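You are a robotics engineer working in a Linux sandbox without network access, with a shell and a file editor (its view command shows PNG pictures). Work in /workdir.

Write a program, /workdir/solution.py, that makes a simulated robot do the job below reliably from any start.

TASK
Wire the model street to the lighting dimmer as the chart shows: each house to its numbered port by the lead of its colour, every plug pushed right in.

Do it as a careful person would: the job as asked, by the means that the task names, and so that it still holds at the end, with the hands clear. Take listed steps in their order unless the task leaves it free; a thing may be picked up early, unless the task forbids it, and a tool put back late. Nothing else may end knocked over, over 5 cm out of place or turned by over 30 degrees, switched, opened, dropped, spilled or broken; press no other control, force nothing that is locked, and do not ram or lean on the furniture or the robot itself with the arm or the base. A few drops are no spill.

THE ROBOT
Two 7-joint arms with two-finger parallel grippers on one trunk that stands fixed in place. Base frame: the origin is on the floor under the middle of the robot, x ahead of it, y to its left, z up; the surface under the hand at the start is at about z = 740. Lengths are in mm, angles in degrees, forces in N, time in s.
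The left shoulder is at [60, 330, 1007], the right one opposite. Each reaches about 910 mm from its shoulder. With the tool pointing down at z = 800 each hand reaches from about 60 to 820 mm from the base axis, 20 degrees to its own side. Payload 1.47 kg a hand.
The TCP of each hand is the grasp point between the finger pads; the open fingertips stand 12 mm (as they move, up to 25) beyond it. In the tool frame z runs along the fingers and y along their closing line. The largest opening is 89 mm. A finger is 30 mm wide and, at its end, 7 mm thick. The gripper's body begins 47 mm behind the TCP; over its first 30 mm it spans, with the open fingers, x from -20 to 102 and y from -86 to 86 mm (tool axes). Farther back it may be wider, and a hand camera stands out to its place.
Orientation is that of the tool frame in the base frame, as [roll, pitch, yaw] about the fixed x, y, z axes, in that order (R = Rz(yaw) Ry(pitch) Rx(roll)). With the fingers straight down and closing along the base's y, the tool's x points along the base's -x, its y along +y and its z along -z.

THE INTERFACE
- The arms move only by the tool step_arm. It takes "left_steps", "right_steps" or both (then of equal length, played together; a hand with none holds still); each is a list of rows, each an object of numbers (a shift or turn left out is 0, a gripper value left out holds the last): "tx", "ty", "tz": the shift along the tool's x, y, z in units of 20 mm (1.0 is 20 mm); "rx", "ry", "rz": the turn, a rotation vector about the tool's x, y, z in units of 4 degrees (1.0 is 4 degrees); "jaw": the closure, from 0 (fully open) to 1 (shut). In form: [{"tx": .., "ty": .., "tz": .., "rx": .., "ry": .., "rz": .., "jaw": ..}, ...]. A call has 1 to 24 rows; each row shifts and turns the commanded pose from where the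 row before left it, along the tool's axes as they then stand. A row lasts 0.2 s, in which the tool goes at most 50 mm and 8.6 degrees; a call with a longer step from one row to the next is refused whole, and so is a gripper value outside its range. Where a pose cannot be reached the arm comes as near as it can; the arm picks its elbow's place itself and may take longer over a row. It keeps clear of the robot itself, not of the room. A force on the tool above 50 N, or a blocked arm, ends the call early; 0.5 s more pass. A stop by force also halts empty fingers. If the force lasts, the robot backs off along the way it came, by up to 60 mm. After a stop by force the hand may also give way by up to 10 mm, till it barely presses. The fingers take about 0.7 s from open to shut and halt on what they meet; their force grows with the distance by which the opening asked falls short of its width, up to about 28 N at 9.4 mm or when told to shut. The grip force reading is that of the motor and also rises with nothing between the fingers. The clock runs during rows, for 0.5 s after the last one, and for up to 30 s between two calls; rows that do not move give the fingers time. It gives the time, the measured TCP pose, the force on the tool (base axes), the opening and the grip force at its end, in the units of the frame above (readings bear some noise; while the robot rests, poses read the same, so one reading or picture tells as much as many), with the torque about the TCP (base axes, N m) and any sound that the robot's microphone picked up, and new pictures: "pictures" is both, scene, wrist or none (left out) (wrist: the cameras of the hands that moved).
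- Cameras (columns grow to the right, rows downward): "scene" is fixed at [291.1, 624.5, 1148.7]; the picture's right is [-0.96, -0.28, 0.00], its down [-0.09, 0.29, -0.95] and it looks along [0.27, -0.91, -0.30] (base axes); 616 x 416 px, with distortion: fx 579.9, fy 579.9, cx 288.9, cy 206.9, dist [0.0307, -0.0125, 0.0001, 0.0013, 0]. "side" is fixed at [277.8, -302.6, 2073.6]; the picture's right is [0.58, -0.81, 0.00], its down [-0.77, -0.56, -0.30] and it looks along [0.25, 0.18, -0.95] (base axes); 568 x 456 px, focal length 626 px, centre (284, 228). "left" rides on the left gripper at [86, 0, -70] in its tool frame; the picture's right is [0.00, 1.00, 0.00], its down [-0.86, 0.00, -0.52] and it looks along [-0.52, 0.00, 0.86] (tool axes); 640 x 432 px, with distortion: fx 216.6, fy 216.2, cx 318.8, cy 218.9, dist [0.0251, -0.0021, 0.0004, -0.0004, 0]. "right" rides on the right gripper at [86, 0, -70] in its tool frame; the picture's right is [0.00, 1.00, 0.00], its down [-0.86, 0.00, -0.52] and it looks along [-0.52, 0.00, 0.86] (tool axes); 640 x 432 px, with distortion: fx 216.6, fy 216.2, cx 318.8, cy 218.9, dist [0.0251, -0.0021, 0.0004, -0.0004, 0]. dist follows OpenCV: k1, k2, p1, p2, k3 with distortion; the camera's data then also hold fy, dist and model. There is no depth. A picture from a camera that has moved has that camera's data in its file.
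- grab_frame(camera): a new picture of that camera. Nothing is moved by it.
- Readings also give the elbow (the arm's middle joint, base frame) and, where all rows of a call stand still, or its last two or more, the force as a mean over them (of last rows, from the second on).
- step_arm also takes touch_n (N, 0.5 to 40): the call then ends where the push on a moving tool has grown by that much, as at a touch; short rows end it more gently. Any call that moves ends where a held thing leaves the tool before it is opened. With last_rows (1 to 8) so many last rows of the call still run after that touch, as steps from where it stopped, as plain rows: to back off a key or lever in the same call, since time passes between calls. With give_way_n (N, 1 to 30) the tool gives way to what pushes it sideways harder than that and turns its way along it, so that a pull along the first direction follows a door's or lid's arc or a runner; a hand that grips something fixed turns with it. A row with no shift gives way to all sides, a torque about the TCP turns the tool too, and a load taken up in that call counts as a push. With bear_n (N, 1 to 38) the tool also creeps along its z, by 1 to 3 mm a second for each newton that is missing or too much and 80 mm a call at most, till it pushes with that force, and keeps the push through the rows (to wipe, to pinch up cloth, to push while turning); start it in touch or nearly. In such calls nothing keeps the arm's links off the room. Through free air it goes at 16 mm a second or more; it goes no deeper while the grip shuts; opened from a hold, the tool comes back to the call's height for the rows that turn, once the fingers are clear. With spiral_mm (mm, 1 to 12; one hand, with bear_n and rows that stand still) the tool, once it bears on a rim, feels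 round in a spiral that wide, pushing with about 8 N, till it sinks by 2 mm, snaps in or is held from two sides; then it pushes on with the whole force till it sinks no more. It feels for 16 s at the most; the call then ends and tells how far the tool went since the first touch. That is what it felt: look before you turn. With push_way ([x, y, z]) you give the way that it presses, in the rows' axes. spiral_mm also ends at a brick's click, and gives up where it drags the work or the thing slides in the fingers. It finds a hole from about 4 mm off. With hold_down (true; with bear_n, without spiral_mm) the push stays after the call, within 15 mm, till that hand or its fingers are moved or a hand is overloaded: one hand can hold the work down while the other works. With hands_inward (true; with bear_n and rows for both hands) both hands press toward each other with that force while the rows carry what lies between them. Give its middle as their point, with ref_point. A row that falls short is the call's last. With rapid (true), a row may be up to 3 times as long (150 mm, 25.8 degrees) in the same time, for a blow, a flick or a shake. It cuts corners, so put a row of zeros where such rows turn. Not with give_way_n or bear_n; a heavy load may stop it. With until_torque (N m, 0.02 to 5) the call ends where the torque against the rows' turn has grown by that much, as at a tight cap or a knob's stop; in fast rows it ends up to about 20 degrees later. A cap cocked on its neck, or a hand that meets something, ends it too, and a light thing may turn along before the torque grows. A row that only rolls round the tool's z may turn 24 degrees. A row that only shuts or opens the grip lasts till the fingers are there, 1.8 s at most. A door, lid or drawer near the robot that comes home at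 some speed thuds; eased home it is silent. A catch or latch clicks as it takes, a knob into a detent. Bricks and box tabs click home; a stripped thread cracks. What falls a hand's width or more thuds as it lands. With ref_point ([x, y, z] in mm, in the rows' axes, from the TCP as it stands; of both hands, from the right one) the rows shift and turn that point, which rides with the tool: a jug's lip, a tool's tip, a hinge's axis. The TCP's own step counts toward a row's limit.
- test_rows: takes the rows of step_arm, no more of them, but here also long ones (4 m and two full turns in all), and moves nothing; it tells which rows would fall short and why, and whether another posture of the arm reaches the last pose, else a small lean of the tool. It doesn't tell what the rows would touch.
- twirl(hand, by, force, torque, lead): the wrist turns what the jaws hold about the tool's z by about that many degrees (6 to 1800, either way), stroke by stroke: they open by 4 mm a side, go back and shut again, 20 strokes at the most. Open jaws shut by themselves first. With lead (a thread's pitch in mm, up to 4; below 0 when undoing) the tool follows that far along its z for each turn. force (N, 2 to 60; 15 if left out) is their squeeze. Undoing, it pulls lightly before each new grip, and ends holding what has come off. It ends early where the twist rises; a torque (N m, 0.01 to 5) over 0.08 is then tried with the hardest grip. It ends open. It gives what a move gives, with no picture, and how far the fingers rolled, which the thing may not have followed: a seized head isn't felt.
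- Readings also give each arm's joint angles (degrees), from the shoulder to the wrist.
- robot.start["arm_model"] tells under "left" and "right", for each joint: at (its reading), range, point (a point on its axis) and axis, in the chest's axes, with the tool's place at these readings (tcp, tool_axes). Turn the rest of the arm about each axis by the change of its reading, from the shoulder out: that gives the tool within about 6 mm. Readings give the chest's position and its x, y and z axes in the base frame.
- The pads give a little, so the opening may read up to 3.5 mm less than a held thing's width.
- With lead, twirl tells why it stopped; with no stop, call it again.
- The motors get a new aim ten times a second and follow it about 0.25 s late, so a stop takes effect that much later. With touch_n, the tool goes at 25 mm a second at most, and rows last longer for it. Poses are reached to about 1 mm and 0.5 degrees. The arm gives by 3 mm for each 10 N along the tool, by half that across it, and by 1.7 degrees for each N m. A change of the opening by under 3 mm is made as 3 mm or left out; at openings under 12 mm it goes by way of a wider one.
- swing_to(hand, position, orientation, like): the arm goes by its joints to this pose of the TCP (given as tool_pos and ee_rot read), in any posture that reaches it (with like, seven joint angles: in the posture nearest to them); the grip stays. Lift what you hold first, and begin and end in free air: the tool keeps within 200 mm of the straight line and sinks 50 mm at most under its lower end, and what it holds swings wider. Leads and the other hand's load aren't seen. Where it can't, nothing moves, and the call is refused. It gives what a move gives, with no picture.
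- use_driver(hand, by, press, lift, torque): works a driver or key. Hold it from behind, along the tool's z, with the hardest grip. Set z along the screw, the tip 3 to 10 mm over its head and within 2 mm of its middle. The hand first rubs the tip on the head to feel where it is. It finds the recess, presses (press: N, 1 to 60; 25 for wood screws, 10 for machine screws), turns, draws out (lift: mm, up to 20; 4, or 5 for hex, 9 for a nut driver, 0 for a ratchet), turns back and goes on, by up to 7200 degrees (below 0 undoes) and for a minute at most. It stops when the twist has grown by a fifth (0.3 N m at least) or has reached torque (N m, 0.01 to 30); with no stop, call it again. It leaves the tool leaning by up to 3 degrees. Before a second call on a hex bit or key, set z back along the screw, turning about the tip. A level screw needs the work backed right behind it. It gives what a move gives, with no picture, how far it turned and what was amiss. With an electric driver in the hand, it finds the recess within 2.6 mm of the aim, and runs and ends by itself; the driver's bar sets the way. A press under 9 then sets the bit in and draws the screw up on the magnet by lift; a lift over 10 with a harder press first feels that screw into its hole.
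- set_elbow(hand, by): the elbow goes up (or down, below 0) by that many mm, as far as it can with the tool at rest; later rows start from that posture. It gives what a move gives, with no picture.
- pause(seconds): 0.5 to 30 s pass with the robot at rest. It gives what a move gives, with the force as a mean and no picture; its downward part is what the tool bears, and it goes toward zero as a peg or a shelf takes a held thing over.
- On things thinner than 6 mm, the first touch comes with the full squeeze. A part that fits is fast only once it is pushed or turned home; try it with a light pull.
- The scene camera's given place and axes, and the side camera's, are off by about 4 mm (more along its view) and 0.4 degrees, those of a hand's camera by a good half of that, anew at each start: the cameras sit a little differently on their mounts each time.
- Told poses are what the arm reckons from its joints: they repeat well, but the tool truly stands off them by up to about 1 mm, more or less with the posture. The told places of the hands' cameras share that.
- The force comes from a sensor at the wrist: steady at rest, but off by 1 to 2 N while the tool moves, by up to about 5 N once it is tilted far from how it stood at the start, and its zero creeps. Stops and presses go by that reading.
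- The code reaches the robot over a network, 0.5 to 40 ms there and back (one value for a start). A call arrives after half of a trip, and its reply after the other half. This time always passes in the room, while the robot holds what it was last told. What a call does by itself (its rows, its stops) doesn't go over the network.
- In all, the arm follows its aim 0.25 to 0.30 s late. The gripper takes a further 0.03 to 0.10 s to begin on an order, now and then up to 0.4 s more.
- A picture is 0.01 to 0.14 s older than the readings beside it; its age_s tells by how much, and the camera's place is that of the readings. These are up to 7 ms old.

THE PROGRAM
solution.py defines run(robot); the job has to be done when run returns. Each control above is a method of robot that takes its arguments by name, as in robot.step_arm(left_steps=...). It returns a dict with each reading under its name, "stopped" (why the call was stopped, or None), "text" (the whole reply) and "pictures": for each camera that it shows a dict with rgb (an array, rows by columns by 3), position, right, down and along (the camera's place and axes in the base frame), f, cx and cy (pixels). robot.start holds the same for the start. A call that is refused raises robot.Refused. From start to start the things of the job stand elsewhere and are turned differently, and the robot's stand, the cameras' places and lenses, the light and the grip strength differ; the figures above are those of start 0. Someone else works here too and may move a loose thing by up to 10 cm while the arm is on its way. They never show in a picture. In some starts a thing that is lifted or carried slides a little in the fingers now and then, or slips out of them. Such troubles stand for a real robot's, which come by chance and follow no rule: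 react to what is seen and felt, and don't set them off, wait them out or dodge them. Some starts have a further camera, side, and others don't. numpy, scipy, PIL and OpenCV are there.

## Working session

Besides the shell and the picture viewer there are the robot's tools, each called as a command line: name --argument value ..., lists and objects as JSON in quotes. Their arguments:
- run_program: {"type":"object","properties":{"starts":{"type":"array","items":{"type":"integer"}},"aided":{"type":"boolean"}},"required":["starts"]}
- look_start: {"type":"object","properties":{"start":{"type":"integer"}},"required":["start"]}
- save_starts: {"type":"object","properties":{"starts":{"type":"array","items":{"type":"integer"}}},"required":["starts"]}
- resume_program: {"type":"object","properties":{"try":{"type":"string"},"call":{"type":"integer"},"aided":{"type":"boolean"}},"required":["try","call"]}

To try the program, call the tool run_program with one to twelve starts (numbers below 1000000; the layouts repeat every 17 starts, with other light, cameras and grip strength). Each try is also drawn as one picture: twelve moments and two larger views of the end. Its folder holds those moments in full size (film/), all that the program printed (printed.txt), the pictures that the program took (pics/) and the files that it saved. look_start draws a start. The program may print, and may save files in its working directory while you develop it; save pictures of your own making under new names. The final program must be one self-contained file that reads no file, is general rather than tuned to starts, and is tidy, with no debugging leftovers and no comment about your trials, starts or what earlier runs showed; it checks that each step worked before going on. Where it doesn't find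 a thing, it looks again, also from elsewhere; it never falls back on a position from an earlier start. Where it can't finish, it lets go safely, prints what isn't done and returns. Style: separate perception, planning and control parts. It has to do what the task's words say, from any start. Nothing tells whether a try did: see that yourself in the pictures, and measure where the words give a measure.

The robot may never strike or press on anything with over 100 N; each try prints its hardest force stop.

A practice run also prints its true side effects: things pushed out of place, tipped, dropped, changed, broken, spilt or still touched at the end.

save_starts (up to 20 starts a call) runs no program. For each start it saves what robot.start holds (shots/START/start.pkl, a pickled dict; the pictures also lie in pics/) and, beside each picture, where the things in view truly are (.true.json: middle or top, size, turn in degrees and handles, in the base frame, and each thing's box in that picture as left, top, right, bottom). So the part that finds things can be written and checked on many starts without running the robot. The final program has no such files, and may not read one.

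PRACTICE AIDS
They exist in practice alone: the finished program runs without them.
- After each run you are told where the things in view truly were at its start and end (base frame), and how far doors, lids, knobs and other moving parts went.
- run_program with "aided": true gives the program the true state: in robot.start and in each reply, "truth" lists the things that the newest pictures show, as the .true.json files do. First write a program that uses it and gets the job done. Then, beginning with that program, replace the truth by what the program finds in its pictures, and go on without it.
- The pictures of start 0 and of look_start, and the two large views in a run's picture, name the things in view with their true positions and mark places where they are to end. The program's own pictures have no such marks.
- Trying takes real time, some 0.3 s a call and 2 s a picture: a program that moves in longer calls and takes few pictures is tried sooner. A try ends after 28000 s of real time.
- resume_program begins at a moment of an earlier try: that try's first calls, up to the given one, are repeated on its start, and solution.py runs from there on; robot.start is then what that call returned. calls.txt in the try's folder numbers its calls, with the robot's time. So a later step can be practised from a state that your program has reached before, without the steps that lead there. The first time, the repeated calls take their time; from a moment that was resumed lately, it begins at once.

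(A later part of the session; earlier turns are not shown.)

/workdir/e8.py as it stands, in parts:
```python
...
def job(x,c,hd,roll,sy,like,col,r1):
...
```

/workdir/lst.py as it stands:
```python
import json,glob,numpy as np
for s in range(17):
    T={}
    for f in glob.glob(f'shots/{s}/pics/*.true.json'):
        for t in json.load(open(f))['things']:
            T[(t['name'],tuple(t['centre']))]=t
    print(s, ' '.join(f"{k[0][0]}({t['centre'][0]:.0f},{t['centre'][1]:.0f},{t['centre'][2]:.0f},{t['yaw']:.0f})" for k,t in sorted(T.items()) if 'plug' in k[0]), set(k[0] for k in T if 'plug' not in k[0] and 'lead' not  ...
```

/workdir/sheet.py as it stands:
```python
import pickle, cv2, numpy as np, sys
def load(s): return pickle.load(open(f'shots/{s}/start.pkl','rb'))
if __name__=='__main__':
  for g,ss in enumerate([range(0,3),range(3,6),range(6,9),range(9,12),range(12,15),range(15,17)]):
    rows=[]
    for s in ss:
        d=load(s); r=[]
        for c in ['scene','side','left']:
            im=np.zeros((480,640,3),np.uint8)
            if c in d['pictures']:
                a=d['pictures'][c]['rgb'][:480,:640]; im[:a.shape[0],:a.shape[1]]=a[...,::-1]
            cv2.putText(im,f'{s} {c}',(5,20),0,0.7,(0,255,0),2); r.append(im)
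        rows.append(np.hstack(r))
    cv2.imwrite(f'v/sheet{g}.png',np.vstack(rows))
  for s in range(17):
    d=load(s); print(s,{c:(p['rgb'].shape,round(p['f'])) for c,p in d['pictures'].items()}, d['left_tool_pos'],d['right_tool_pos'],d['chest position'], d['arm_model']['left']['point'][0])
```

View /workdir/v/a.png

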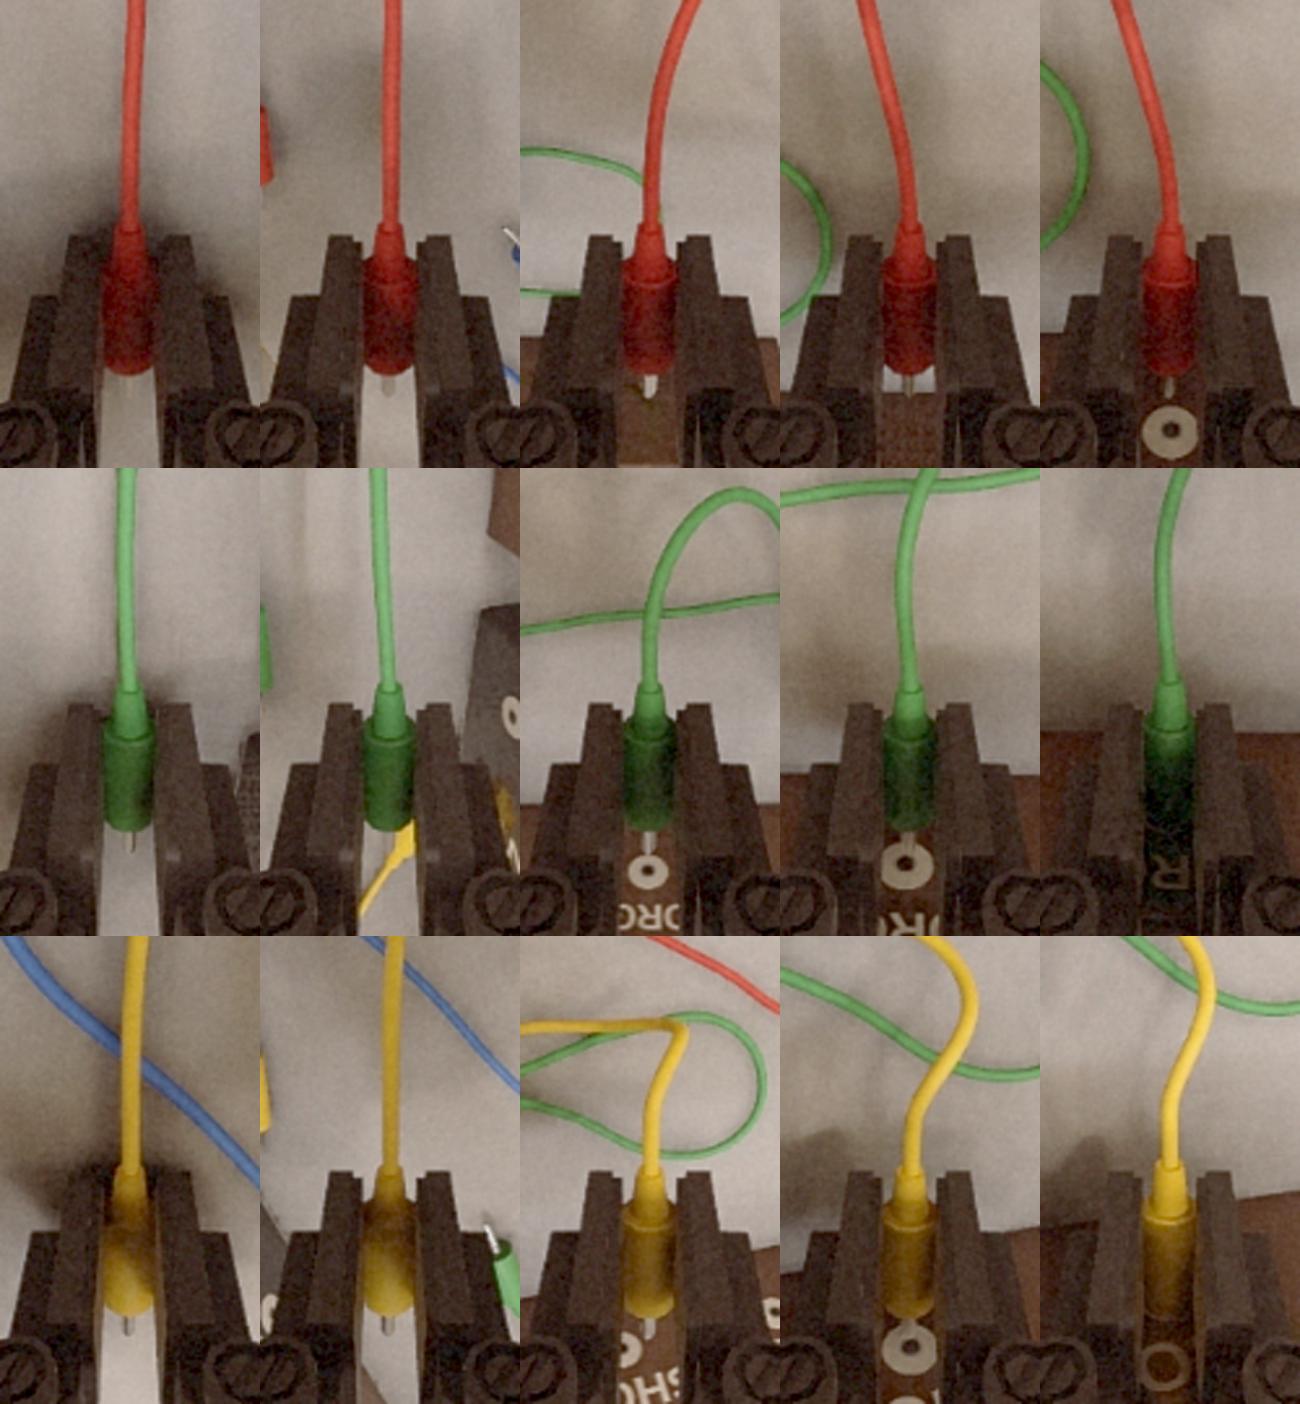

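```bash
cd /workdir && python3 - <<'E'
from sheet import load
import numpy as np, json,glob
np.set_printoptions(precision=1,suppress=True,linewidth=200)
d=load(0); print(d.keys()); print(d['arm_model']['right']); print(d['pictures']['right'].keys())
for s in range(17):
    d=load(s)
    print(s,d['left_tool_pos'],d['left_ee_rot'],d['right_tool_pos'],d['right_ee_rot'],d['right_joint angles'],d['chest position'],d['pictures']['right']['rgb'].shape,round(d['pictures']['right']['f']),list(d['pictures']))
E
python3 lst.py; tail -30 runs/009_start0/printed.txt | cut -c1-260
```

```text
dict_keys(['stopped', 'text', 'time_s', 'left_tool_pos', 'left_ee_rot', 'left_wrist_force', 'left_torque', 'left_opening', 'left_grasp_force', 'left_joint angles', 'left_elbow', 'right_tool_pos', 'right_ee_rot', 'right_wrist_force', 'right_torque', 'right_opening', 'right_grasp_force', 'right_joint angles', 'right_elbow', 'chest position', 'chest axes', 'pictures', 'arm_model'])
{'at': [-51.48, -34.86, 39.85, 128.73, 21.83, 80.16, 158.98], 'range': [[-175.0, 175.0], [-116.0, 118.0], [-175.0, 175.0], [-3.0, 181.0], [-175.0, 175.0], [-95.0, 178.0], [-175.0, 175.0]], 'point': [[60.0, -330.0, 0.0], [60.0, -330.0, 0.0], [-44.3, -199.0, 240.4], [2.6, -203.9, 263.5], [339.5, -302.3, 275.8], [339.5, -302.3, 275.8], [410.4, -329.5, 178.8]], 'axis': [[0.0, 0.0, 1.0], [0.7824, 0.6228, 0.0], [-0.356, 0.4472, 0.8205], [0.2732, 0.8895, -0.3663], [0.9199, -0.353, -0.171], [0.3583, 0.9336, 0.0001], [0.0, 0.0002, -1.0]], 'slides': [False, False, False, False, False, False, False], 'tcp': [410.4, -329.5, 29.0], 'tool_axes': [[-1.0, -0.0005, 0.0], [-0.0005, 1.0, 0.0002], [0.0, 0.0002, -1.0]]}
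dict_keys(['position', 'right', 'down', 'along', 'f', 'cx', 'cy', 'fy', 'dist', 'model', 'age_s', 'rgb'])
0 [458.2, 64.2, 1015.2] [180.0, 0.0, 179.9] [410.4, -329.6, 1036.0] [-180.0, 0.0, -180.0] [-51.5, -34.9, 39.8, 128.7, 21.8, 80.2, 159.0] [-0.0, 0.0, 1006.9] (432, 640, 3) 217 ['scene', 'right', 'left', 'side']
1 [457.6, 69.5, 1030.7] [180.0, -0.1, -179.9] [419.8, -389.9, 1025.1] [180.0, 0.0, -179.9] [-58.1, -30.2, 39.5, 128.4, 19.2, 76.4, 152.7] [-0.1, 0.1, 1006.9] (432, 640, 3) 217 ['scene', 'right', 'left', 'side']
2 [462.5, 15.9, 1094.3] [-179.9, 0.1, 179.9] [402.7, -322.6, 1048.7] [180.0, 0.0, 180.0] [-50.8, -36.8, 38.8, 127.8, 22.2, 82.9, 159.1] [-0.0, 0.1, 1007.2] (432, 640, 3) 217 ['scene', 'right', 'left', 'side']
3 [389.6, 38.0, 1077.4] [-180.0, -0.1, 180.0] [469.7, -410.6, 1030.4] [-179.9, 0.0, -179.9] [-59.4, -16.7, 42.7, 118.8, 11.6, 73.9, 158.8] [-0.0, 0.0, 1007.0] (432, 640, 3) 217 ['scene', 'right', 'left', 'side']
4 [463.0, -0.7, 1096.3] [180.0, 0.0, -179.9] [448.4, -457.8, 1077.4] [179.9, 0.0, -180.0] [-69.1, -19.5, 42.5, 112.7, 13.3, 82.2, 149.8] [0.1, -0.1, 1007.0] (432, 640, 3) 217 ['scene', 'right', 'left', 'side']
5 [462.2, 29.0, 1084.5] [-179.9, 0.1, -179.9] [392.5, -301.6, 1070.3] [-180.0, 0.0, -179.9] [-52.1, -40.7, 39.5, 125.2, 24.6, 88.5, 159.1] [-0.0, -0.1, 1007.1] (432, 640, 3) 217 ['scene', 'right', 'left', 'side']
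6 [461.9, 30.4, 981.1] [180.0, 0.0, -180.0] [416.0, -398.3, 1070.0] [180.0, 0.0, 180.0] [-60.9, -30.7, 38.1, 121.5, 18.4, 83.9, 151.1] [-0.1, -0.0, 1006.9] (432, 640, 3) 217 ['scene', 'right', 'left', 'side']
7 [463.1, 13.9, 1087.4] [-180.0, 0.1, -180.0] [475.9, -393.3, 1067.4] [-180.0, 0.0, -180.0] [-59.9, -16.8, 44.2, 112.3, 11.8, 80.1, 161.0] [0.1, 0.0, 1007.0] (432, 640, 3) 217 ['scene', 'right', 'left', 'side']
8 [461.7, 18.7, 1056.6] [179.9, 0.2, 179.8] [405.4, -397.9, 1100.3] [-180.0, 0.0, -180.0] [-61.8, -32.3, 36.4, 117.6, 18.4, 89.4, 149.9] [0.0, 0.1, 1007.1] (432, 640, 3) 217 ['scene', 'right', 'left', 'side']
9 [456.6, 74.9, 1047.9] [180.0, -0.1, -179.9] [401.6, -352.1, 1032.5] [180.0, 0.0, 180.0] [-61.8, -40.4, 43.3, 130.1, 26.7, 82.6, 150.1] [0.1, -0.0, 1007.0] (432, 640, 3) 217 ['scene', 'right', 'left', 'side']
10 [459.0, 60.6, 1010.1] [-180.0, 0.1, 180.0] [384.0, -371.6, 1069.7] [-180.0, 0.2, 179.9] [-63.2, -41.9, 38.3, 126.4, 24.6, 88.7, 146.9] [0.1, 0.2, 1007.0] (432, 640, 3) 217 ['scene', 'right', 'left', 'side']
11 [387.3, 57.5, 1078.5] [-179.9, 0.0, -180.0] [367.0, -281.8, 1076.9] [180.0, 0.0, -179.9] [-53.9, -48.8, 39.4, 126.6, 28.6, 94.2, 156.8] [-0.0, 0.0, 1007.1] (432, 640, 3) 217 ['scene', 'right', 'left', 'side']
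12 [458.9, 61.9, 1013.6] [-180.0, 0.1, -180.0] [365.9, -283.2, 1078.7] [180.0, 0.0, -179.9] [-53.9, -48.8, 39.1, 126.4, 28.4, 94.5, 156.6] [-0.1, 0.0, 1006.9] (432, 640, 3) 217 ['scene', 'right', 'left', 'side']
13 [390.6, 31.9, 1092.0] [180.0, 0.0, -179.9] [425.6, -307.2, 1012.0] [180.0, 0.0, -179.9] [-49.4, -31.4, 43.4, 129.9, 21.8, 75.1, 163.6] [-0.1, 0.0, 1006.8] (432, 640, 3) 217 ['scene', 'right', 'left', 'side']
14 [459.4, 57.5, 1008.2] [-180.0, 0.0, -179.9] [404.4, -349.1, 1086.6] [-179.9, 0.1, 180.0] [-65.6, -40.3, 42.5, 120.5, 25.9, 91.2, 150.0] [-0.0, 0.1, 1007.1] (432, 640, 3) 217 ['scene', 'right', 'left', 'side']
15 [459.1, -58.2, 981.1] [-180.0, 0.0, 180.0] [305.3, -392.0, 1009.5] [179.8, 0.3, 179.8] [-57.9, -55.2, 29.6, 146.2, 24.4, 85.6, 138.3] [0.0, 0.1, 1007.0] (432, 640, 3) 217 ['scene', 'right', 'left', 'side']
16 [456.6, 76.0, 1016.0] [180.0, 0.0, 180.0] [406.4, -359.5, 1007.9] [180.0, 0.0, -179.9] [-93.3, -68.6, 54.6, 129.3, 50.5, 100.7, 126.5] [0.0, -0.1, 1007.0] (432, 640, 3) 217 ['scene', 'right', 'left', 'side']
0 b(482,-161,746,20) b(525,-146,746,20) g(590,-174,746,-178) g(635,-173,746,-178) r(446,-60,746,159) r(488,-77,746,159) y(605,-251,746,-21) y(648,-268,746,-21) set()
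1 b(424,-246,746,13) b(468,-235,746,13) g(514,-67,746,151) g(553,-89,746,151) r(398,-68,746,-175) r(443,-64,746,-175) y(564,-192,746,35) y(600,-167,746,34) set()
2 b(435,-296,746,-9) b(480,-303,746,-9) g(605,-4,746,157) g(647,-22,746,157) r(454,-53,746,165) r(498,-65,746,165) y(560,-290,746,33) y(597,-266,746,33) set()
3 b(433,-262,746,12) b(478,-253,746,12) g(548,-149,746,-178) g(593,-142,746,-179) r(457,-89,746,160) r(494,-110,746,168) y(602,-307,746,13) y(646,-297,746,13) set()
4 b(440,-341,746,8) b(485,-334,746,8) g(465,-159,746,-178) g(510,-158,746,-178) r(455,-66,746,-173) r(500,-61,746,-173) y(544,-318,746,27) y(584,-297,746,27) set()
5 b(479,-184,746,10) b(525,-175,746,11) g(585,-125,746,161) g(628,-139,746,161) r(455,-95,746,-169) r(500,-87,746,-169) y(482,-271,746,6) y(527,-267,746,6) set()
6 b(383,-213,746,5) b(428,-209,746,5) g(560,-69,746,157) g(602,-87,746,157) r(399,-103,746,-153) r(440,-82,746,-153) y(526,-293,746,16) y(569,-280,746,16) set()
7 b(582,-211,746,-2) b(628,-212,746,-2) g(566,-58,746,-143) g(602,-31,746,-141) r(471,-27,746,160) r(514,-47,746,158) y(549,-294,746,-26) y(589,-313,746,-26) set()
8 b(440,-212,746,-6) b(485,-217,746,-6) g(562,-44,746,-166) g(606,-33,746,-166) r(452,-103,746,173) r(497,-108,746,173) y(554,-303,746,-15) y(597,-315,746,-15) set()
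9 b(464,-215,746,7) b(509,-210,746,5) g(579,-168,746,-162) g(627,-165,746,-167) r(459,-86,746,149) r(499,-112,746,146) y(554,-272,746,-4) y(599,-277,746,-10) set()
10 b(470,-233,746,6) b(515,-225,746,-2) g(493,-70,746,163) g(536,-83,746,163) r(366,-68,746,159) r(409,-84,746,159) y(509,-157,746,-14) y(555,-166,746,-6) set()
11 b(338,-170,746,-5) b(383,-174,746,-5) g(420,-122,746,170) g(465,-129,746,170) r(321,-66,746,-178) r(366,-65,746,-178) y(494,-221,746,-11) y(538,-229,746,-11) set()
12 b(467,-175,746,21) b(509,-159,746,21) g(563,-168,746,178) g(609,-169,746,178) r(472,-85,746,178) r(518,-87,746,178) y(578,-268,746,-1) y(624,-269,746,-2) set()
13 b(432,-238,746,-32) b(473,-263,746,-32) g(578,-66,746,169) g(622,-74,746,169) r(459,-22,746,-173) r(505,-17,746,-173) y(617,-167,746,-7) y(661,-173,746,-7) set()
14 b(486,-165,746,31) b(525,-142,746,31) g(595,-49,746,177) g(640,-51,746,178) r(444,-20,746,179) r(490,-21,746,179) y(597,-285,746,-26) y(638,-304,746,-26) set()
15 b(439,-375,746,2) b(485,-373,746,2) g(592,-192,746,176) g(638,-195,746,176) r(441,-200,746,154) r(482,-219,746,154) y(529,-366,746,11) y(573,-357,746,11) set()
16 b(446,-335,746,13) b(490,-325,746,13) g(571,-30,746,150) g(610,-53,746,150) r(478,8,746,171) r(523,1,746,171) y(572,-228,746,-38) y(607,-255,746,-38) set()
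right 24.7 [644.4, -52.6, 930.4] [-179.4, -4.7, 179.8] F [0.3, -0.1, 0.2] op 24.8 0.1 stop None
   T green jack plug [657.0, -54.0, 774.0] -90.0 90 [766.0, 782.0]
   T green jack plug [589.0, -167.0, 746.0] -179.0 90 [740.0, 753.0]
swing 30.6 [590.4, -252.2, 895.6] [-175.1, -0.2, -110.8] [-0.9, 14.2, 10.8, 112.7, -7.0, 49.4, 124.6] None
right 31.8 [597.4, -255.0, 816.4] [-174.9, 0.3, -111.0] F [-0.2, 0.0, 0.4] op 21.7 0.1 stop None
right 32.8 [598.9, -257.4, 774.9] [-174.9, -0.3, -111.0] F [-0.4, 0.4, 0.0] op 21.7 0.1 stop None
right 34.7 [601.0, -256.8, 766.3] [-175.2, 0.1, -111.0] F [0.0, -0.3, 0.4] op 21.7 0.1 stop stopped in row 6 (right hand): the force on the tool changed by as much as was asked; the commanded pose now lies on the row's line, as far along as the tool got
target [ 600.85477534 -256.90681229  766.03789211] 4.885566399423072
right 35.4 [600.9, -256.8, 766.2] [-175.2, 0.1, -111.0] F [0.2, -0.2, 0.2] op 12.4 28.0 stop None
   T yellow jack plug [605.0, -251.0, 746.0] -21.0 90 [739.0, 753.0]
   T yellow jack plug [648.0, -268.0, 746.0] -21.0 90 [740.0, 752.0]
right 36.8 [594.4, -254.5, 835.8] [-174.7, -0.1, -111.1] F [0.0, -0.2, -0.2] op 12.4 28.1 stop None
right 45.4 [577.1, 0.4, 833.5] [164.7, -0.2, 179.6] F [0.1, 0.0, 0.5] op 12.4 28.1 stop None
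   | right joints allow a turn about the tool's z of: [340.0, -60.0]
[-20.8, 54.0, 63.8, 97.3, -43.5, 51.9, -125.6]
   T yellow jack plug [585.0, 5.0, 814.0] -91.0 90 [807.0, 821.0]
   T yellow jack plug [643.0, -255.0, 746.0] -90.0 90 [739.0, 753.0]
right 46.7 [629.8, 0.4, 793.8] [165.2, 0.2, -179.9] F [-0.1, 0.5, 0.9] op 12.4 28.4 stop None
right 51.3 [651.7, 1.6, 793.8] [166.2, -4.3, -179.3] F [-2.1, -0.6, 0.9] op 12.1 28.3 stop stopped in row 3 (right hand): it sank and bears again, or is held from two sides; the commanded pose is now the measured one
   | right joints allow a turn about the tool's z of: [340.0, -40.0]
   | the right tool went since the first touch: [7.9, 0.3, 0.5]
   | heard: snap
   | stopped in row 3 (right hand): it sank and bears again, or is held from two sides; the commanded pose is now the measured one
{'stopped': 'stopped in row 3 (right hand): it sank and bears again, or is held from two sides; the commanded pose is now the measured one', 'time_s': 51.3, 'the right tool went since the first touch': [7.9, 0.3, 0.5], 'heard': 'snap', 'stopped in row 3 (right
   T yellow jack plug [657.0, 6.0, 774.0] -90.0 89 [767.0, 781.0]
   T yellow jack plug [643.0, -255.0, 746.0] -100.0 90 [739.0, 753.0]
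right 52.2 [651.3, 2.0, 794.3] [166.2, -4.3, -179.2] F [-1.6, 1.3, 1.5] op 24.8 0.1 stop None
right 53.8 [641.8, -29.6, 920.8] [166.2, -4.3, -179.2] F [0.4, 1.8, 0.4] op 24.8 0.0 stop None
   T yellow jack plug [657.0, 6.0, 774.0] -90.0 89 [767.0, 781.0]
   T yellow jack plug [643.0, -255.0, 746.0] -100.0 90 [739.0, 753.0]
```

```bash
mkdir -p /workdir/src && cd /workdir && cat > src/a_head.py <<'E'
"""Wire the model street to the lighting dimmer as the chart shows.

The right hand does the work and its camera does all the looking; the left hand is parked.
It finds the two rows of sockets, reads the chart against their labels, and then takes one
plug after the other from the table and pushes it home, looking afresh before each.

Parts: geometry, perception, planning, control, the job.
Lengths are in mm and angles in degrees, in the base frame unless said otherwise.
A pose is [x, y, z, heading, pitch, lean]; see `orientation`.
"""
import itertools
from dataclasses import dataclass, field

import cv2
import numpy as np
from scipy.ndimage import gaussian_filter, map_coordinates, maximum_filter
from scipy.optimize import least_squares
from scipy.spatial.transform import Rotation

# ======================================================================================
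# Geometry
# ======================================================================================

TABLE_Z = 740.0
UP = np.array([0.0, 0.0, 1.0])
FINGERS_DOWN = np.diag([-1.0, 1.0, -1.0])

FULL_OPENING = 88.7
FINGER_HALF_WIDTH = 15.0
FINGER_THICKNESS = 7.0

# A jack plug along its own axis, from its middle: boot, body, pin.
BOOT_END, BODY_BACK, BODY_FRONT, PIN_TIP = -25.0, -15.0, 11.0, 25.0
BODY_RADIUS, PIN_RADIUS, CORD_RADIUS = 6.0, 1.75, 2.0
BOOT_RADII = (2.6, 3.6)

RING_RADIUS, HOLE_RADIUS = 7.0, 2.3


def unit(vector):
    return vector / np.linalg.norm(vector, axis=-1, keepdims=True)


def wrap(angle):
    return (angle + 180.0) % 360.0 - 180.0


def direction(heading, tilt=0.0):
    heading, tilt = np.radians(heading), np.radians(tilt)
    return np.array([np.cos(heading) * np.cos(tilt), np.sin(heading) * np.cos(tilt), np.sin(tilt)])


def heading_of(vector):
    return float(np.degrees(np.arctan2(vector[1], vector[0])))


def orientation(pose):
    """The tool's axes at a pose, or at many.

    With all angles 0 the fingers point down and the tool's front (its -x, away from the
    camera) looks along the base's x. Heading turns the front about the vertical, pitch swings
    the fingers forward, and lean tips the wrist to the right.
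    """
    angles = np.asarray(pose, float)[..., 3:] * [1, -1, 1]
    turns = Rotation.from_euler("ZYX", angles.reshape(-1, 3), degrees=True).as_matrix()
    return (turns @ FINGERS_DOWN).reshape(angles.shape[:-1] + (3, 3))


def make_pose(position, heading=0.0, pitch=0.0, lean=0.0):
    return np.array([*position, heading, pitch, lean], float)


def pose_from_axes(position, axes):
    angles = Rotation.from_matrix(axes @ FINGERS_DOWN).as_euler("ZYX", degrees=True)
    return make_pose(position, *(angles * [1, -1, 1]))


def shifted(pose, shift):
    return pose + [*shift, 0, 0, 0]


def backed_off(pose, distance):
    """The pose drawn back along the fingers."""
    return shifted(pose, -distance * orientation(pose)[:, 2])


def fingertip_depth(opening):
    """How far the fingertips stand beyond the TCP: they swing on an arc as they close."""
    return np.sqrt(55.0 ** 2 - (opening / 2 - 8.9) ** 2) - 30.04


def box_corners(xs, ys, zs):
    return np.array(list(itertools.product(xs, ys, zs)), float)


@dataclass
class Plug:
    colour: str
    centre: np.ndarray
    heading: float      # where the pin points
    tilt: float = 0.0   # pin up
    quality: float = 0.0

    @property
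    def axis(self):
        return direction(self.heading, self.tilt)

    def point(self, along):
        return self.centre + np.multiply.outer(along, self.axis)


@dataclass
class Socket:
    centre: np.ndarray
    heading: float      # the way in

    @property
    def inward(self):
        return direction(self.heading)

    @property
    def left(self):
        return direction(self.heading + 90)


class Trouble(Exception):
    """A step did not work out."""
E
cat > src/c1_arm.py <<'E'


# ======================================================================================
# Planning
# ======================================================================================

class Arm:
    """The arm's kinematics, worked for many postures at once."""

    LEVER = 300.0  # mm that weigh as much as one radian

    def __init__(self, start, hand):
        model = start["arm_model"][hand]
        origin, chest = np.array(start["chest position"]), np.array(start["chest axes"])
        self.zero = np.array(model["at"])
        self.limits = np.array(model["range"])
        self.points = np.array(model["point"]) @ chest + origin
        self.axes = unit(np.array(model["axis"]) @ chest)
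        self.tcp = np.array(model["tcp"]) @ chest + origin
        self.tool = (np.array(model["tool_axes"]) @ chest).T

    def forward(self, joints):
        """TCP, tool axes, and a point on and the direction of each joint's axis."""
        count = len(joints)
        vectors = np.radians(joints - self.zero)[..., None] * self.axes
        turns = Rotation.from_rotvec(vectors.reshape(-1, 3)).as_matrix().reshape(count, 7, 3, 3)
        turn, shift = np.tile(np.eye(3), (count, 1, 1)), np.zeros((count, 3))
        points, axes = np.empty((2, count, 7, 3))
        for j in range(7):
            points[:, j] = turn @ self.points[j] + shift
            axes[:, j] = turn @ self.axes[j]
            turn = turn @ turns[:, j]
            shift = points[:, j] - turn @ self.points[j]
        return turn @ self.tcp + shift, turn @ self.tool, points, axes

    def converge(self, joints, poses, rounds):
        """Least-motion steps toward the poses, as the robot takes them. Also gives the misses."""
        wanted = orientation(poses)
        for _ in range(rounds):
            tcp, tool, points, axes = self.forward(joints)
            twist = Rotation.from_matrix(wanted @ tool.transpose(0, 2, 1)).as_rotvec()
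            error = np.hstack([(poses[..., :3] - tcp) / self.LEVER, twist])
            jacobian = np.dstack([np.cross(axes, tcp[:, None] - points) / self.LEVER, axes])
            gram = jacobian.transpose(0, 2, 1) @ jacobian + 1e-4 * np.eye(6)
            step = np.degrees(jacobian @ np.linalg.solve(gram, error[..., None]))[..., 0]
            joints = joints + step / np.maximum(1, np.abs(step).max(1, keepdims=True) / 25)
        return joints, np.linalg.norm(error, axis=1) * self.LEVER

    def postures(self, pose):
        """Elbow-up postures that reach the pose, with the elbow swung to various sides."""
        seeds = np.array([[-side * 0.6, 30, side, 100, -side * 0.3, 60, roll]
                          for side in range(-120, 121, 12) for roll in (-90, 90)], float)
        joints, miss = self.converge(seeds, np.tile(pose, (len(seeds), 1)), 30)
        joints = wrap(joints[miss < 1])
        _, distinct = np.unique(np.round(joints / 8), axis=0, return_index=True)
        return joints[distinct]

    def follow(self, joints, paths):
        """The joints along each path of poses, and the worst miss on it."""
        track, worst = [], np.zeros(len(joints))
        for step in range(paths.shape[1]):
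            joints, miss = self.converge(joints, paths[:, step], 3)
            track.append(joints)
            worst = np.maximum(worst, miss)
        return np.stack(track, 1), worst

    def strain(self, joints, right_limit):
        """Cost of postures: near a joint's end, stretched, elbow low or out beyond right_limit."""
        flat = joints.reshape(-1, 7)
        elbow = self.forward(flat)[2][:, 3]
        margin = np.minimum(flat - self.limits[:, 0], self.limits[:, 1] - flat).min(1)
        cost = (np.maximum(0, 14 - margin) / 8) ** 2 + 100 * (margin < 2)
        cost += (np.maximum(0, right_limit + 110 - elbow[:, 1]) / 25) ** 2
        cost += (np.maximum(0, 1130 - elbow[:, 2]) / 50) ** 2
        cost += (np.maximum(0, 60 - flat[:, 3]) / 15) ** 2 + (np.maximum(0, 25 - flat[:, 5]) / 10) ** 2
        return (cost + (flat[:, 4] / 90) ** 2).reshape(joints.shape[:-1])

    def best_posture(self, pose, right_limit):
        joints = self.postures(pose)
        if not len(joints):
            raise Trouble("a pose is out of reach")
        return joints[np.argmin(self.strain(joints, right_limit))]
E
cat > t.py <<'E'
import time
exec(open('src/a_head.py').read()+open('src/c1_arm.py').read())
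from sheet import load
np.set_printoptions(precision=0,suppress=True,linewidth=200)
A=Arm(load(0),'right')
for pose in ([440,-170,900,0,30,0],[520,-170,950,0,10,0],[608,-24,840,0,40,0],[608,-270,840,0,40,0],[690,-140,1050,0,45,0],[540,-140,950,0,0,0],[660,66,794,0,0,15],[660,-345,794,0,0,0],[660,-445,794,0,0,0]):
    t=time.time(); pose=np.array(pose,float); q=A.postures(pose); c=A.strain(q,-495); t=time.time()-t
    print(pose,len(q),round(t,3))
    for i in np.argsort(q[:,6])[::max(1,len(q)//9)]: print('   ',q[i],round(c[i],1),A.forward(q[i:i+1])[2][0,3])
E
python3 t.py
```

```text
[ 440. -170.  900.    0.   30.    0.] 37 0.012
    [ -28.  -32.   63.  157.   40.   17. -179.] 105.8 [ -39. -225. 1267.]
    [ 162.   26. -130.  159.   17.   13. -162.] 1.5 [ -21. -261. 1285.]
    [ -11.  -23.   40.  159.    1.   12. -150.] 1.6 [ -11. -282. 1292.]
    [   5.  -20.   20.  159.  -25.   14. -132.] 1.3 [   7. -316. 1299.]
    [-146.   18.  168.  156.  -48.   20. -115.] 1.4 [  31. -363. 1301.]
    [-132.   19.  154.  155.  -56.   23. -110.] 0.4 [  42. -385. 1299.]
    [-105.   27.  130.  153.  -69.   34. -101.] 5.4 [  72. -440. 1283.]
    [ 129.   89. -105.  152.   89.   68.  155.] 5.3 [ -83.  -70. 1026.]
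    [ 139.   52. -105.  153.   69.   34.  162.] 0.6 [ -75. -147. 1199.]
    [ 149.   35. -113.  156.   47.   19.  176.] 104.0 [ -46. -209. 1258.]
[ 520. -170.  950.    0.   10.    0.] 35 0.011
    [ 113.   22.  -98.  124.   24.   51. -178.] 104.5 [  69. -216. 1282.]
    [ 119.   11. -101.  125.   11.   48. -168.] 0.8 [  82. -264. 1296.]
    [ -38.   -4.   57.  125.   -0.   48. -160.] 0.0 [  94. -300. 1301.]
    [ -20.   -3.   40.  125.   -2.   48. -158.] 0.0 [  96. -307. 1301.]
    [  -3.   -2.   23.  125.   -3.   48. -158.] 0.0 [  98. -311. 1302.]
    [  18.   -2.    2.  125.   -5.   48. -157.] 0.0 [  99. -315. 1302.]
    [  59.   -3.  -38.  125.   -7.   48. -155.] 0.0 [ 102. -323. 1302.]
    [  77.   -4.  -56.  125.   -9.   48. -154.] 0.0 [ 105. -329. 1301.]
    [ -90.    5.  112.  125.  -12.   49. -152.] 0.0 [ 109. -338. 1300.]
    [ -70.   24.   97.  123.  -35.   56. -135.] 2.0 [ 148. -419. 1277.]
    [  99.   68. -106.  119.   67.   83.  155.] 0.6 [  70.  -60. 1132.]
    [ 104.   49. -100.  121.   52.   68.  163.] 0.4 [  57. -110. 1207.]
[608. -24. 840.   0.  40.   0.] 34 0.011
    [  89.   49.  -55.  115.   55.    8. -179.] 108.3 [ 108.  -91. 1177.]
    [  84.   43.  -50.  118.   36.    4. -165.] 5.0 [ 124. -110. 1197.]
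    [  82.   41.  -49.  119.   23.    2. -154.] 5.4 [ 131. -120. 1206.]
    [  79.   39.  -48.  120.    8.    1. -142.] 5.7 [ 139. -130. 1213.]
    [-105.  -36.  134.  120.  -12.    1. -126.] 5.6 [ 149. -144. 1222.]
    [  70.   34.  -43.  119.  -31.    3. -111.] 5.1 [ 160. -159. 1229.]
    [ 46.  27. -18. 114. -67.  13. -85.] 2.0 [ 197. -213. 1244.]
    [ 19.  27.  12. 112. -81.  24. -79.] 0.8 [ 226. -260. 1244.]
    [ -7.  35.  44. 112. -93.  38. -78.] 1.1 [ 261. -317. 1226.]
    [  1.  31.  35. 112. -89.  33. -78.] 1.0 [ 249. -298. 1235.]
    [103.  82. -81. 112.  94.  40. 167.] 4.8 [  48.  -35. 1041.]
    [ 91.  51. -58. 114.  61.  10. 177.] 106.7 [ 101.  -83. 1168.]
[ 608. -270.  840.    0.   40.    0.] 37 0.011
    [  38.   21.  -36.  140.  -20.  -18. -150.] 18.9 [ 191. -266. 1266.]
    [-138.  -22.  138.  139.  -31.  -19. -139.] 19.5 [ 192. -258. 1264.]
    [  57.   35.  -65.  132.  -64.  -29. -101.] 29.2 [ 201. -201. 1235.]
    [ -44.   24.   46.  127. -112.   13.  -79.] 3.8 [ 196. -408. 1260.]
    [ -15.   18.   15.  124. -118.    3.  -65.] 6.4 [ 200. -353. 1269.]
    [ 49.  24. -34. 121. 126.  -1.  76.] 8.5 [ 188. -229. 1256.]
    [ 80.  44. -69. 128. 111.  22. 107.] 1.6 [ 145. -123. 1203.]
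    [-13.  22.  33. 134.  58. -25. 131.] 25.1 [ 215. -335. 1261.]
    [ -2.  20.  21. 136.  49. -22. 142.] 22.0 [ 207. -318. 1266.]
    [  9.  18.   6. 139.  34. -19. 157.] 19.8 [ 199. -302. 1269.]
[ 690. -140. 1050.    0.   45.    0.] 35 0.011
    [  84.   27.  -72.  110.   27.   19. -177.] 104.6 [ 125. -187. 1260.]
    [-102.  -20.  117.  111.    8.   17. -164.] 0.8 [ 133. -219. 1274.]
    [  73.   18.  -58.  111.   -1.   17. -158.] 0.7 [ 136. -234. 1278.]
    [  61.   14.  -46.  111.  -14.   17. -148.] 0.6 [ 143. -256. 1283.]
    [  38.   11.  -21.  110.  -29.   19. -138.] 0.4 [ 152. -282. 1286.]
    [  19.   10.   -2.  109.  -36.   21. -133.] 0.3 [ 157. -297. 1286.]
    [   3.   11.   16.  108.  -42.   23. -129.] 0.3 [ 163. -311. 1286.]
    [  -9.   12.   29.  108.  -46.   25. -126.] 0.3 [ 167. -322. 1285.]
    [ -27.   15.   49.  107.  -55.   29. -122.] 0.4 [ 176. -344. 1281.]
    [ -41.   24.   69.  105.  -68.   37. -116.] 0.6 [ 194. -382. 1267.]
    [ 89.  59. -94. 105.  76.  43. 157.] 0.7 [ 117.  -80. 1159.]
    [ 88.  39. -81. 107.  50.  26. 168.] 1.1 [ 117. -142. 1230.]
[ 540. -140.  950.    0.    0.    0.] 31 0.011
    [  86.   28.  -75.  107.   29.   68. -179.] 105.0 [ 122. -186. 1260.]
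    [  83.   23.  -69.  107.   24.   66. -175.] 103.2 [ 126. -206. 1269.]
    [  75.   17.  -59.  108.   16.   64. -170.] 1.3 [ 133. -233. 1279.]
    [  50.   11.  -31.  108.    6.   63. -163.] 0.1 [ 145. -270. 1286.]
    [  15.   10.    7.  108.   -1.   62. -157.] 0.0 [ 156. -298. 1287.]
    [  -3.   11.   26.  108.   -5.   63. -155.] 0.0 [ 162. -312. 1286.]
    [ -25.   15.   51.  108.  -13.   63. -149.] 0.0 [ 173. -338. 1282.]
    [ 141.  -23. -111.  107.  -23.   66. -142.] 0.1 [ 192. -374. 1270.]
    [ -46.   39.   84.  105.  -40.   74. -131.] 3.1 [ 228. -428. 1233.]
    [ 88.  60. -97. 103.  59.  89. 163.] 0.5 [ 120.  -82. 1160.]
    [ 89.  39. -85. 105.  41.  75. 173.] 102.6 [ 115. -141. 1230.]
[660.  66. 794.   0.   0.  15.] 27 0.011
    [  59.   75.  -67.   58.   80.   78. -177.] 106.5 [ 251. -109. 1063.]
    [  55.   69.  -54.   59.   68.   72. -175.] 104.7 [ 257. -120. 1082.]
    [-130.  -64.  141.   60.   53.   65. -172.] 2.7 [ 266. -137. 1101.]
    [  45.   61.  -29.   60.   44.   61. -169.] 1.5 [ 273. -150. 1111.]
    [  37.   58.  -12.   62.   28.   57. -164.] 0.2 [ 287. -174. 1121.]
    [  25.   57.    9.   63.    7.   54. -155.] 0.0 [ 305. -208. 1123.]
    [  16.   59.   25.   62.  -10.   54. -147.] 0.1 [ 320. -233. 1115.]
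    [  11.   62.   35.   62.  -21.   55. -142.] 0.3 [ 329. -249. 1106.]
    [   4.   68.   50.   61.  -38.   59. -135.] 1.0 [ 341. -270. 1086.]
[ 660. -345.  794.    0.    0.    0.] 27 0.011
    [  -7.   37.    7.   95.   -6.   48. -178.] 104.5 [ 276. -351. 1210.]
    [ -21.   39.   24.   95.  -19.   50. -170.] 1.2 [ 276. -390. 1203.]
    [ -30.   43.   36.   94.  -30.   53. -163.] 2.2 [ 275. -420. 1192.]
    [ -38.   48.   47.   93.  -40.   57. -158.] 6.6 [ 274. -448. 1176.]
    [ -46.   57.   61.   91.  -54.   65. -151.] 16.5 [ 274. -485. 1143.]
    [ 41.  55. -58.  92.  51.  63. 150.] 0.3 [ 281. -194. 1153.]
    [-148.  -46.  137.   93.   36.   55.  157.] 0.2 [ 280. -234. 1183.]
    [ 25.  42. -32.  94.  27.  52. 162.] 0.1 [ 279. -260. 1196.]
    [ 12.  38. -16.  95.  13.  49. 171.] 1.5 [ 278. -300. 1208.]
[ 660. -445.  794.    0.    0.    0.] 31 0.011
    [ -28.   41.   22.   91.  -18.   51. -180.] 107.7 [ 270. -422. 1197.]
    [ -36.   44.   32.   91.  -27.   54. -175.] 108.9 [ 266. -445. 1189.]
    [ 136.  -48. -137.   90.  -37.   57. -170.] 13.3 [ 261. -472. 1175.]
    [ -52.   57.   58.   89.  -51.   64. -163.] 24.6 [ 255. -508. 1145.]
    [ -56.   63.   67.   88.  -61.   70. -159.] 33.2 [ 251. -528. 1120.]
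    [ 28.  53. -53.  89.  47.  62. 143.] 0.3 [ 304. -248. 1156.]
    [ 17.  45. -36.  90.  31.  55. 151.] 0.1 [ 296. -289. 1184.]
    [ 11.  42. -28.  91.  23.  53. 155.] 0.1 [ 292. -310. 1193.]
    [  2.  40. -16.  92.  13.  51. 161.] 0.0 [ 287. -336. 1200.]
    [-15.  39.   6.  92.  -5.  50. 172.] 1.9 [ 277. -385. 1203.]
    [-28.  41.  21.  91. -18.  51. 180.] 107.5 [ 271. -420. 1197.]
```

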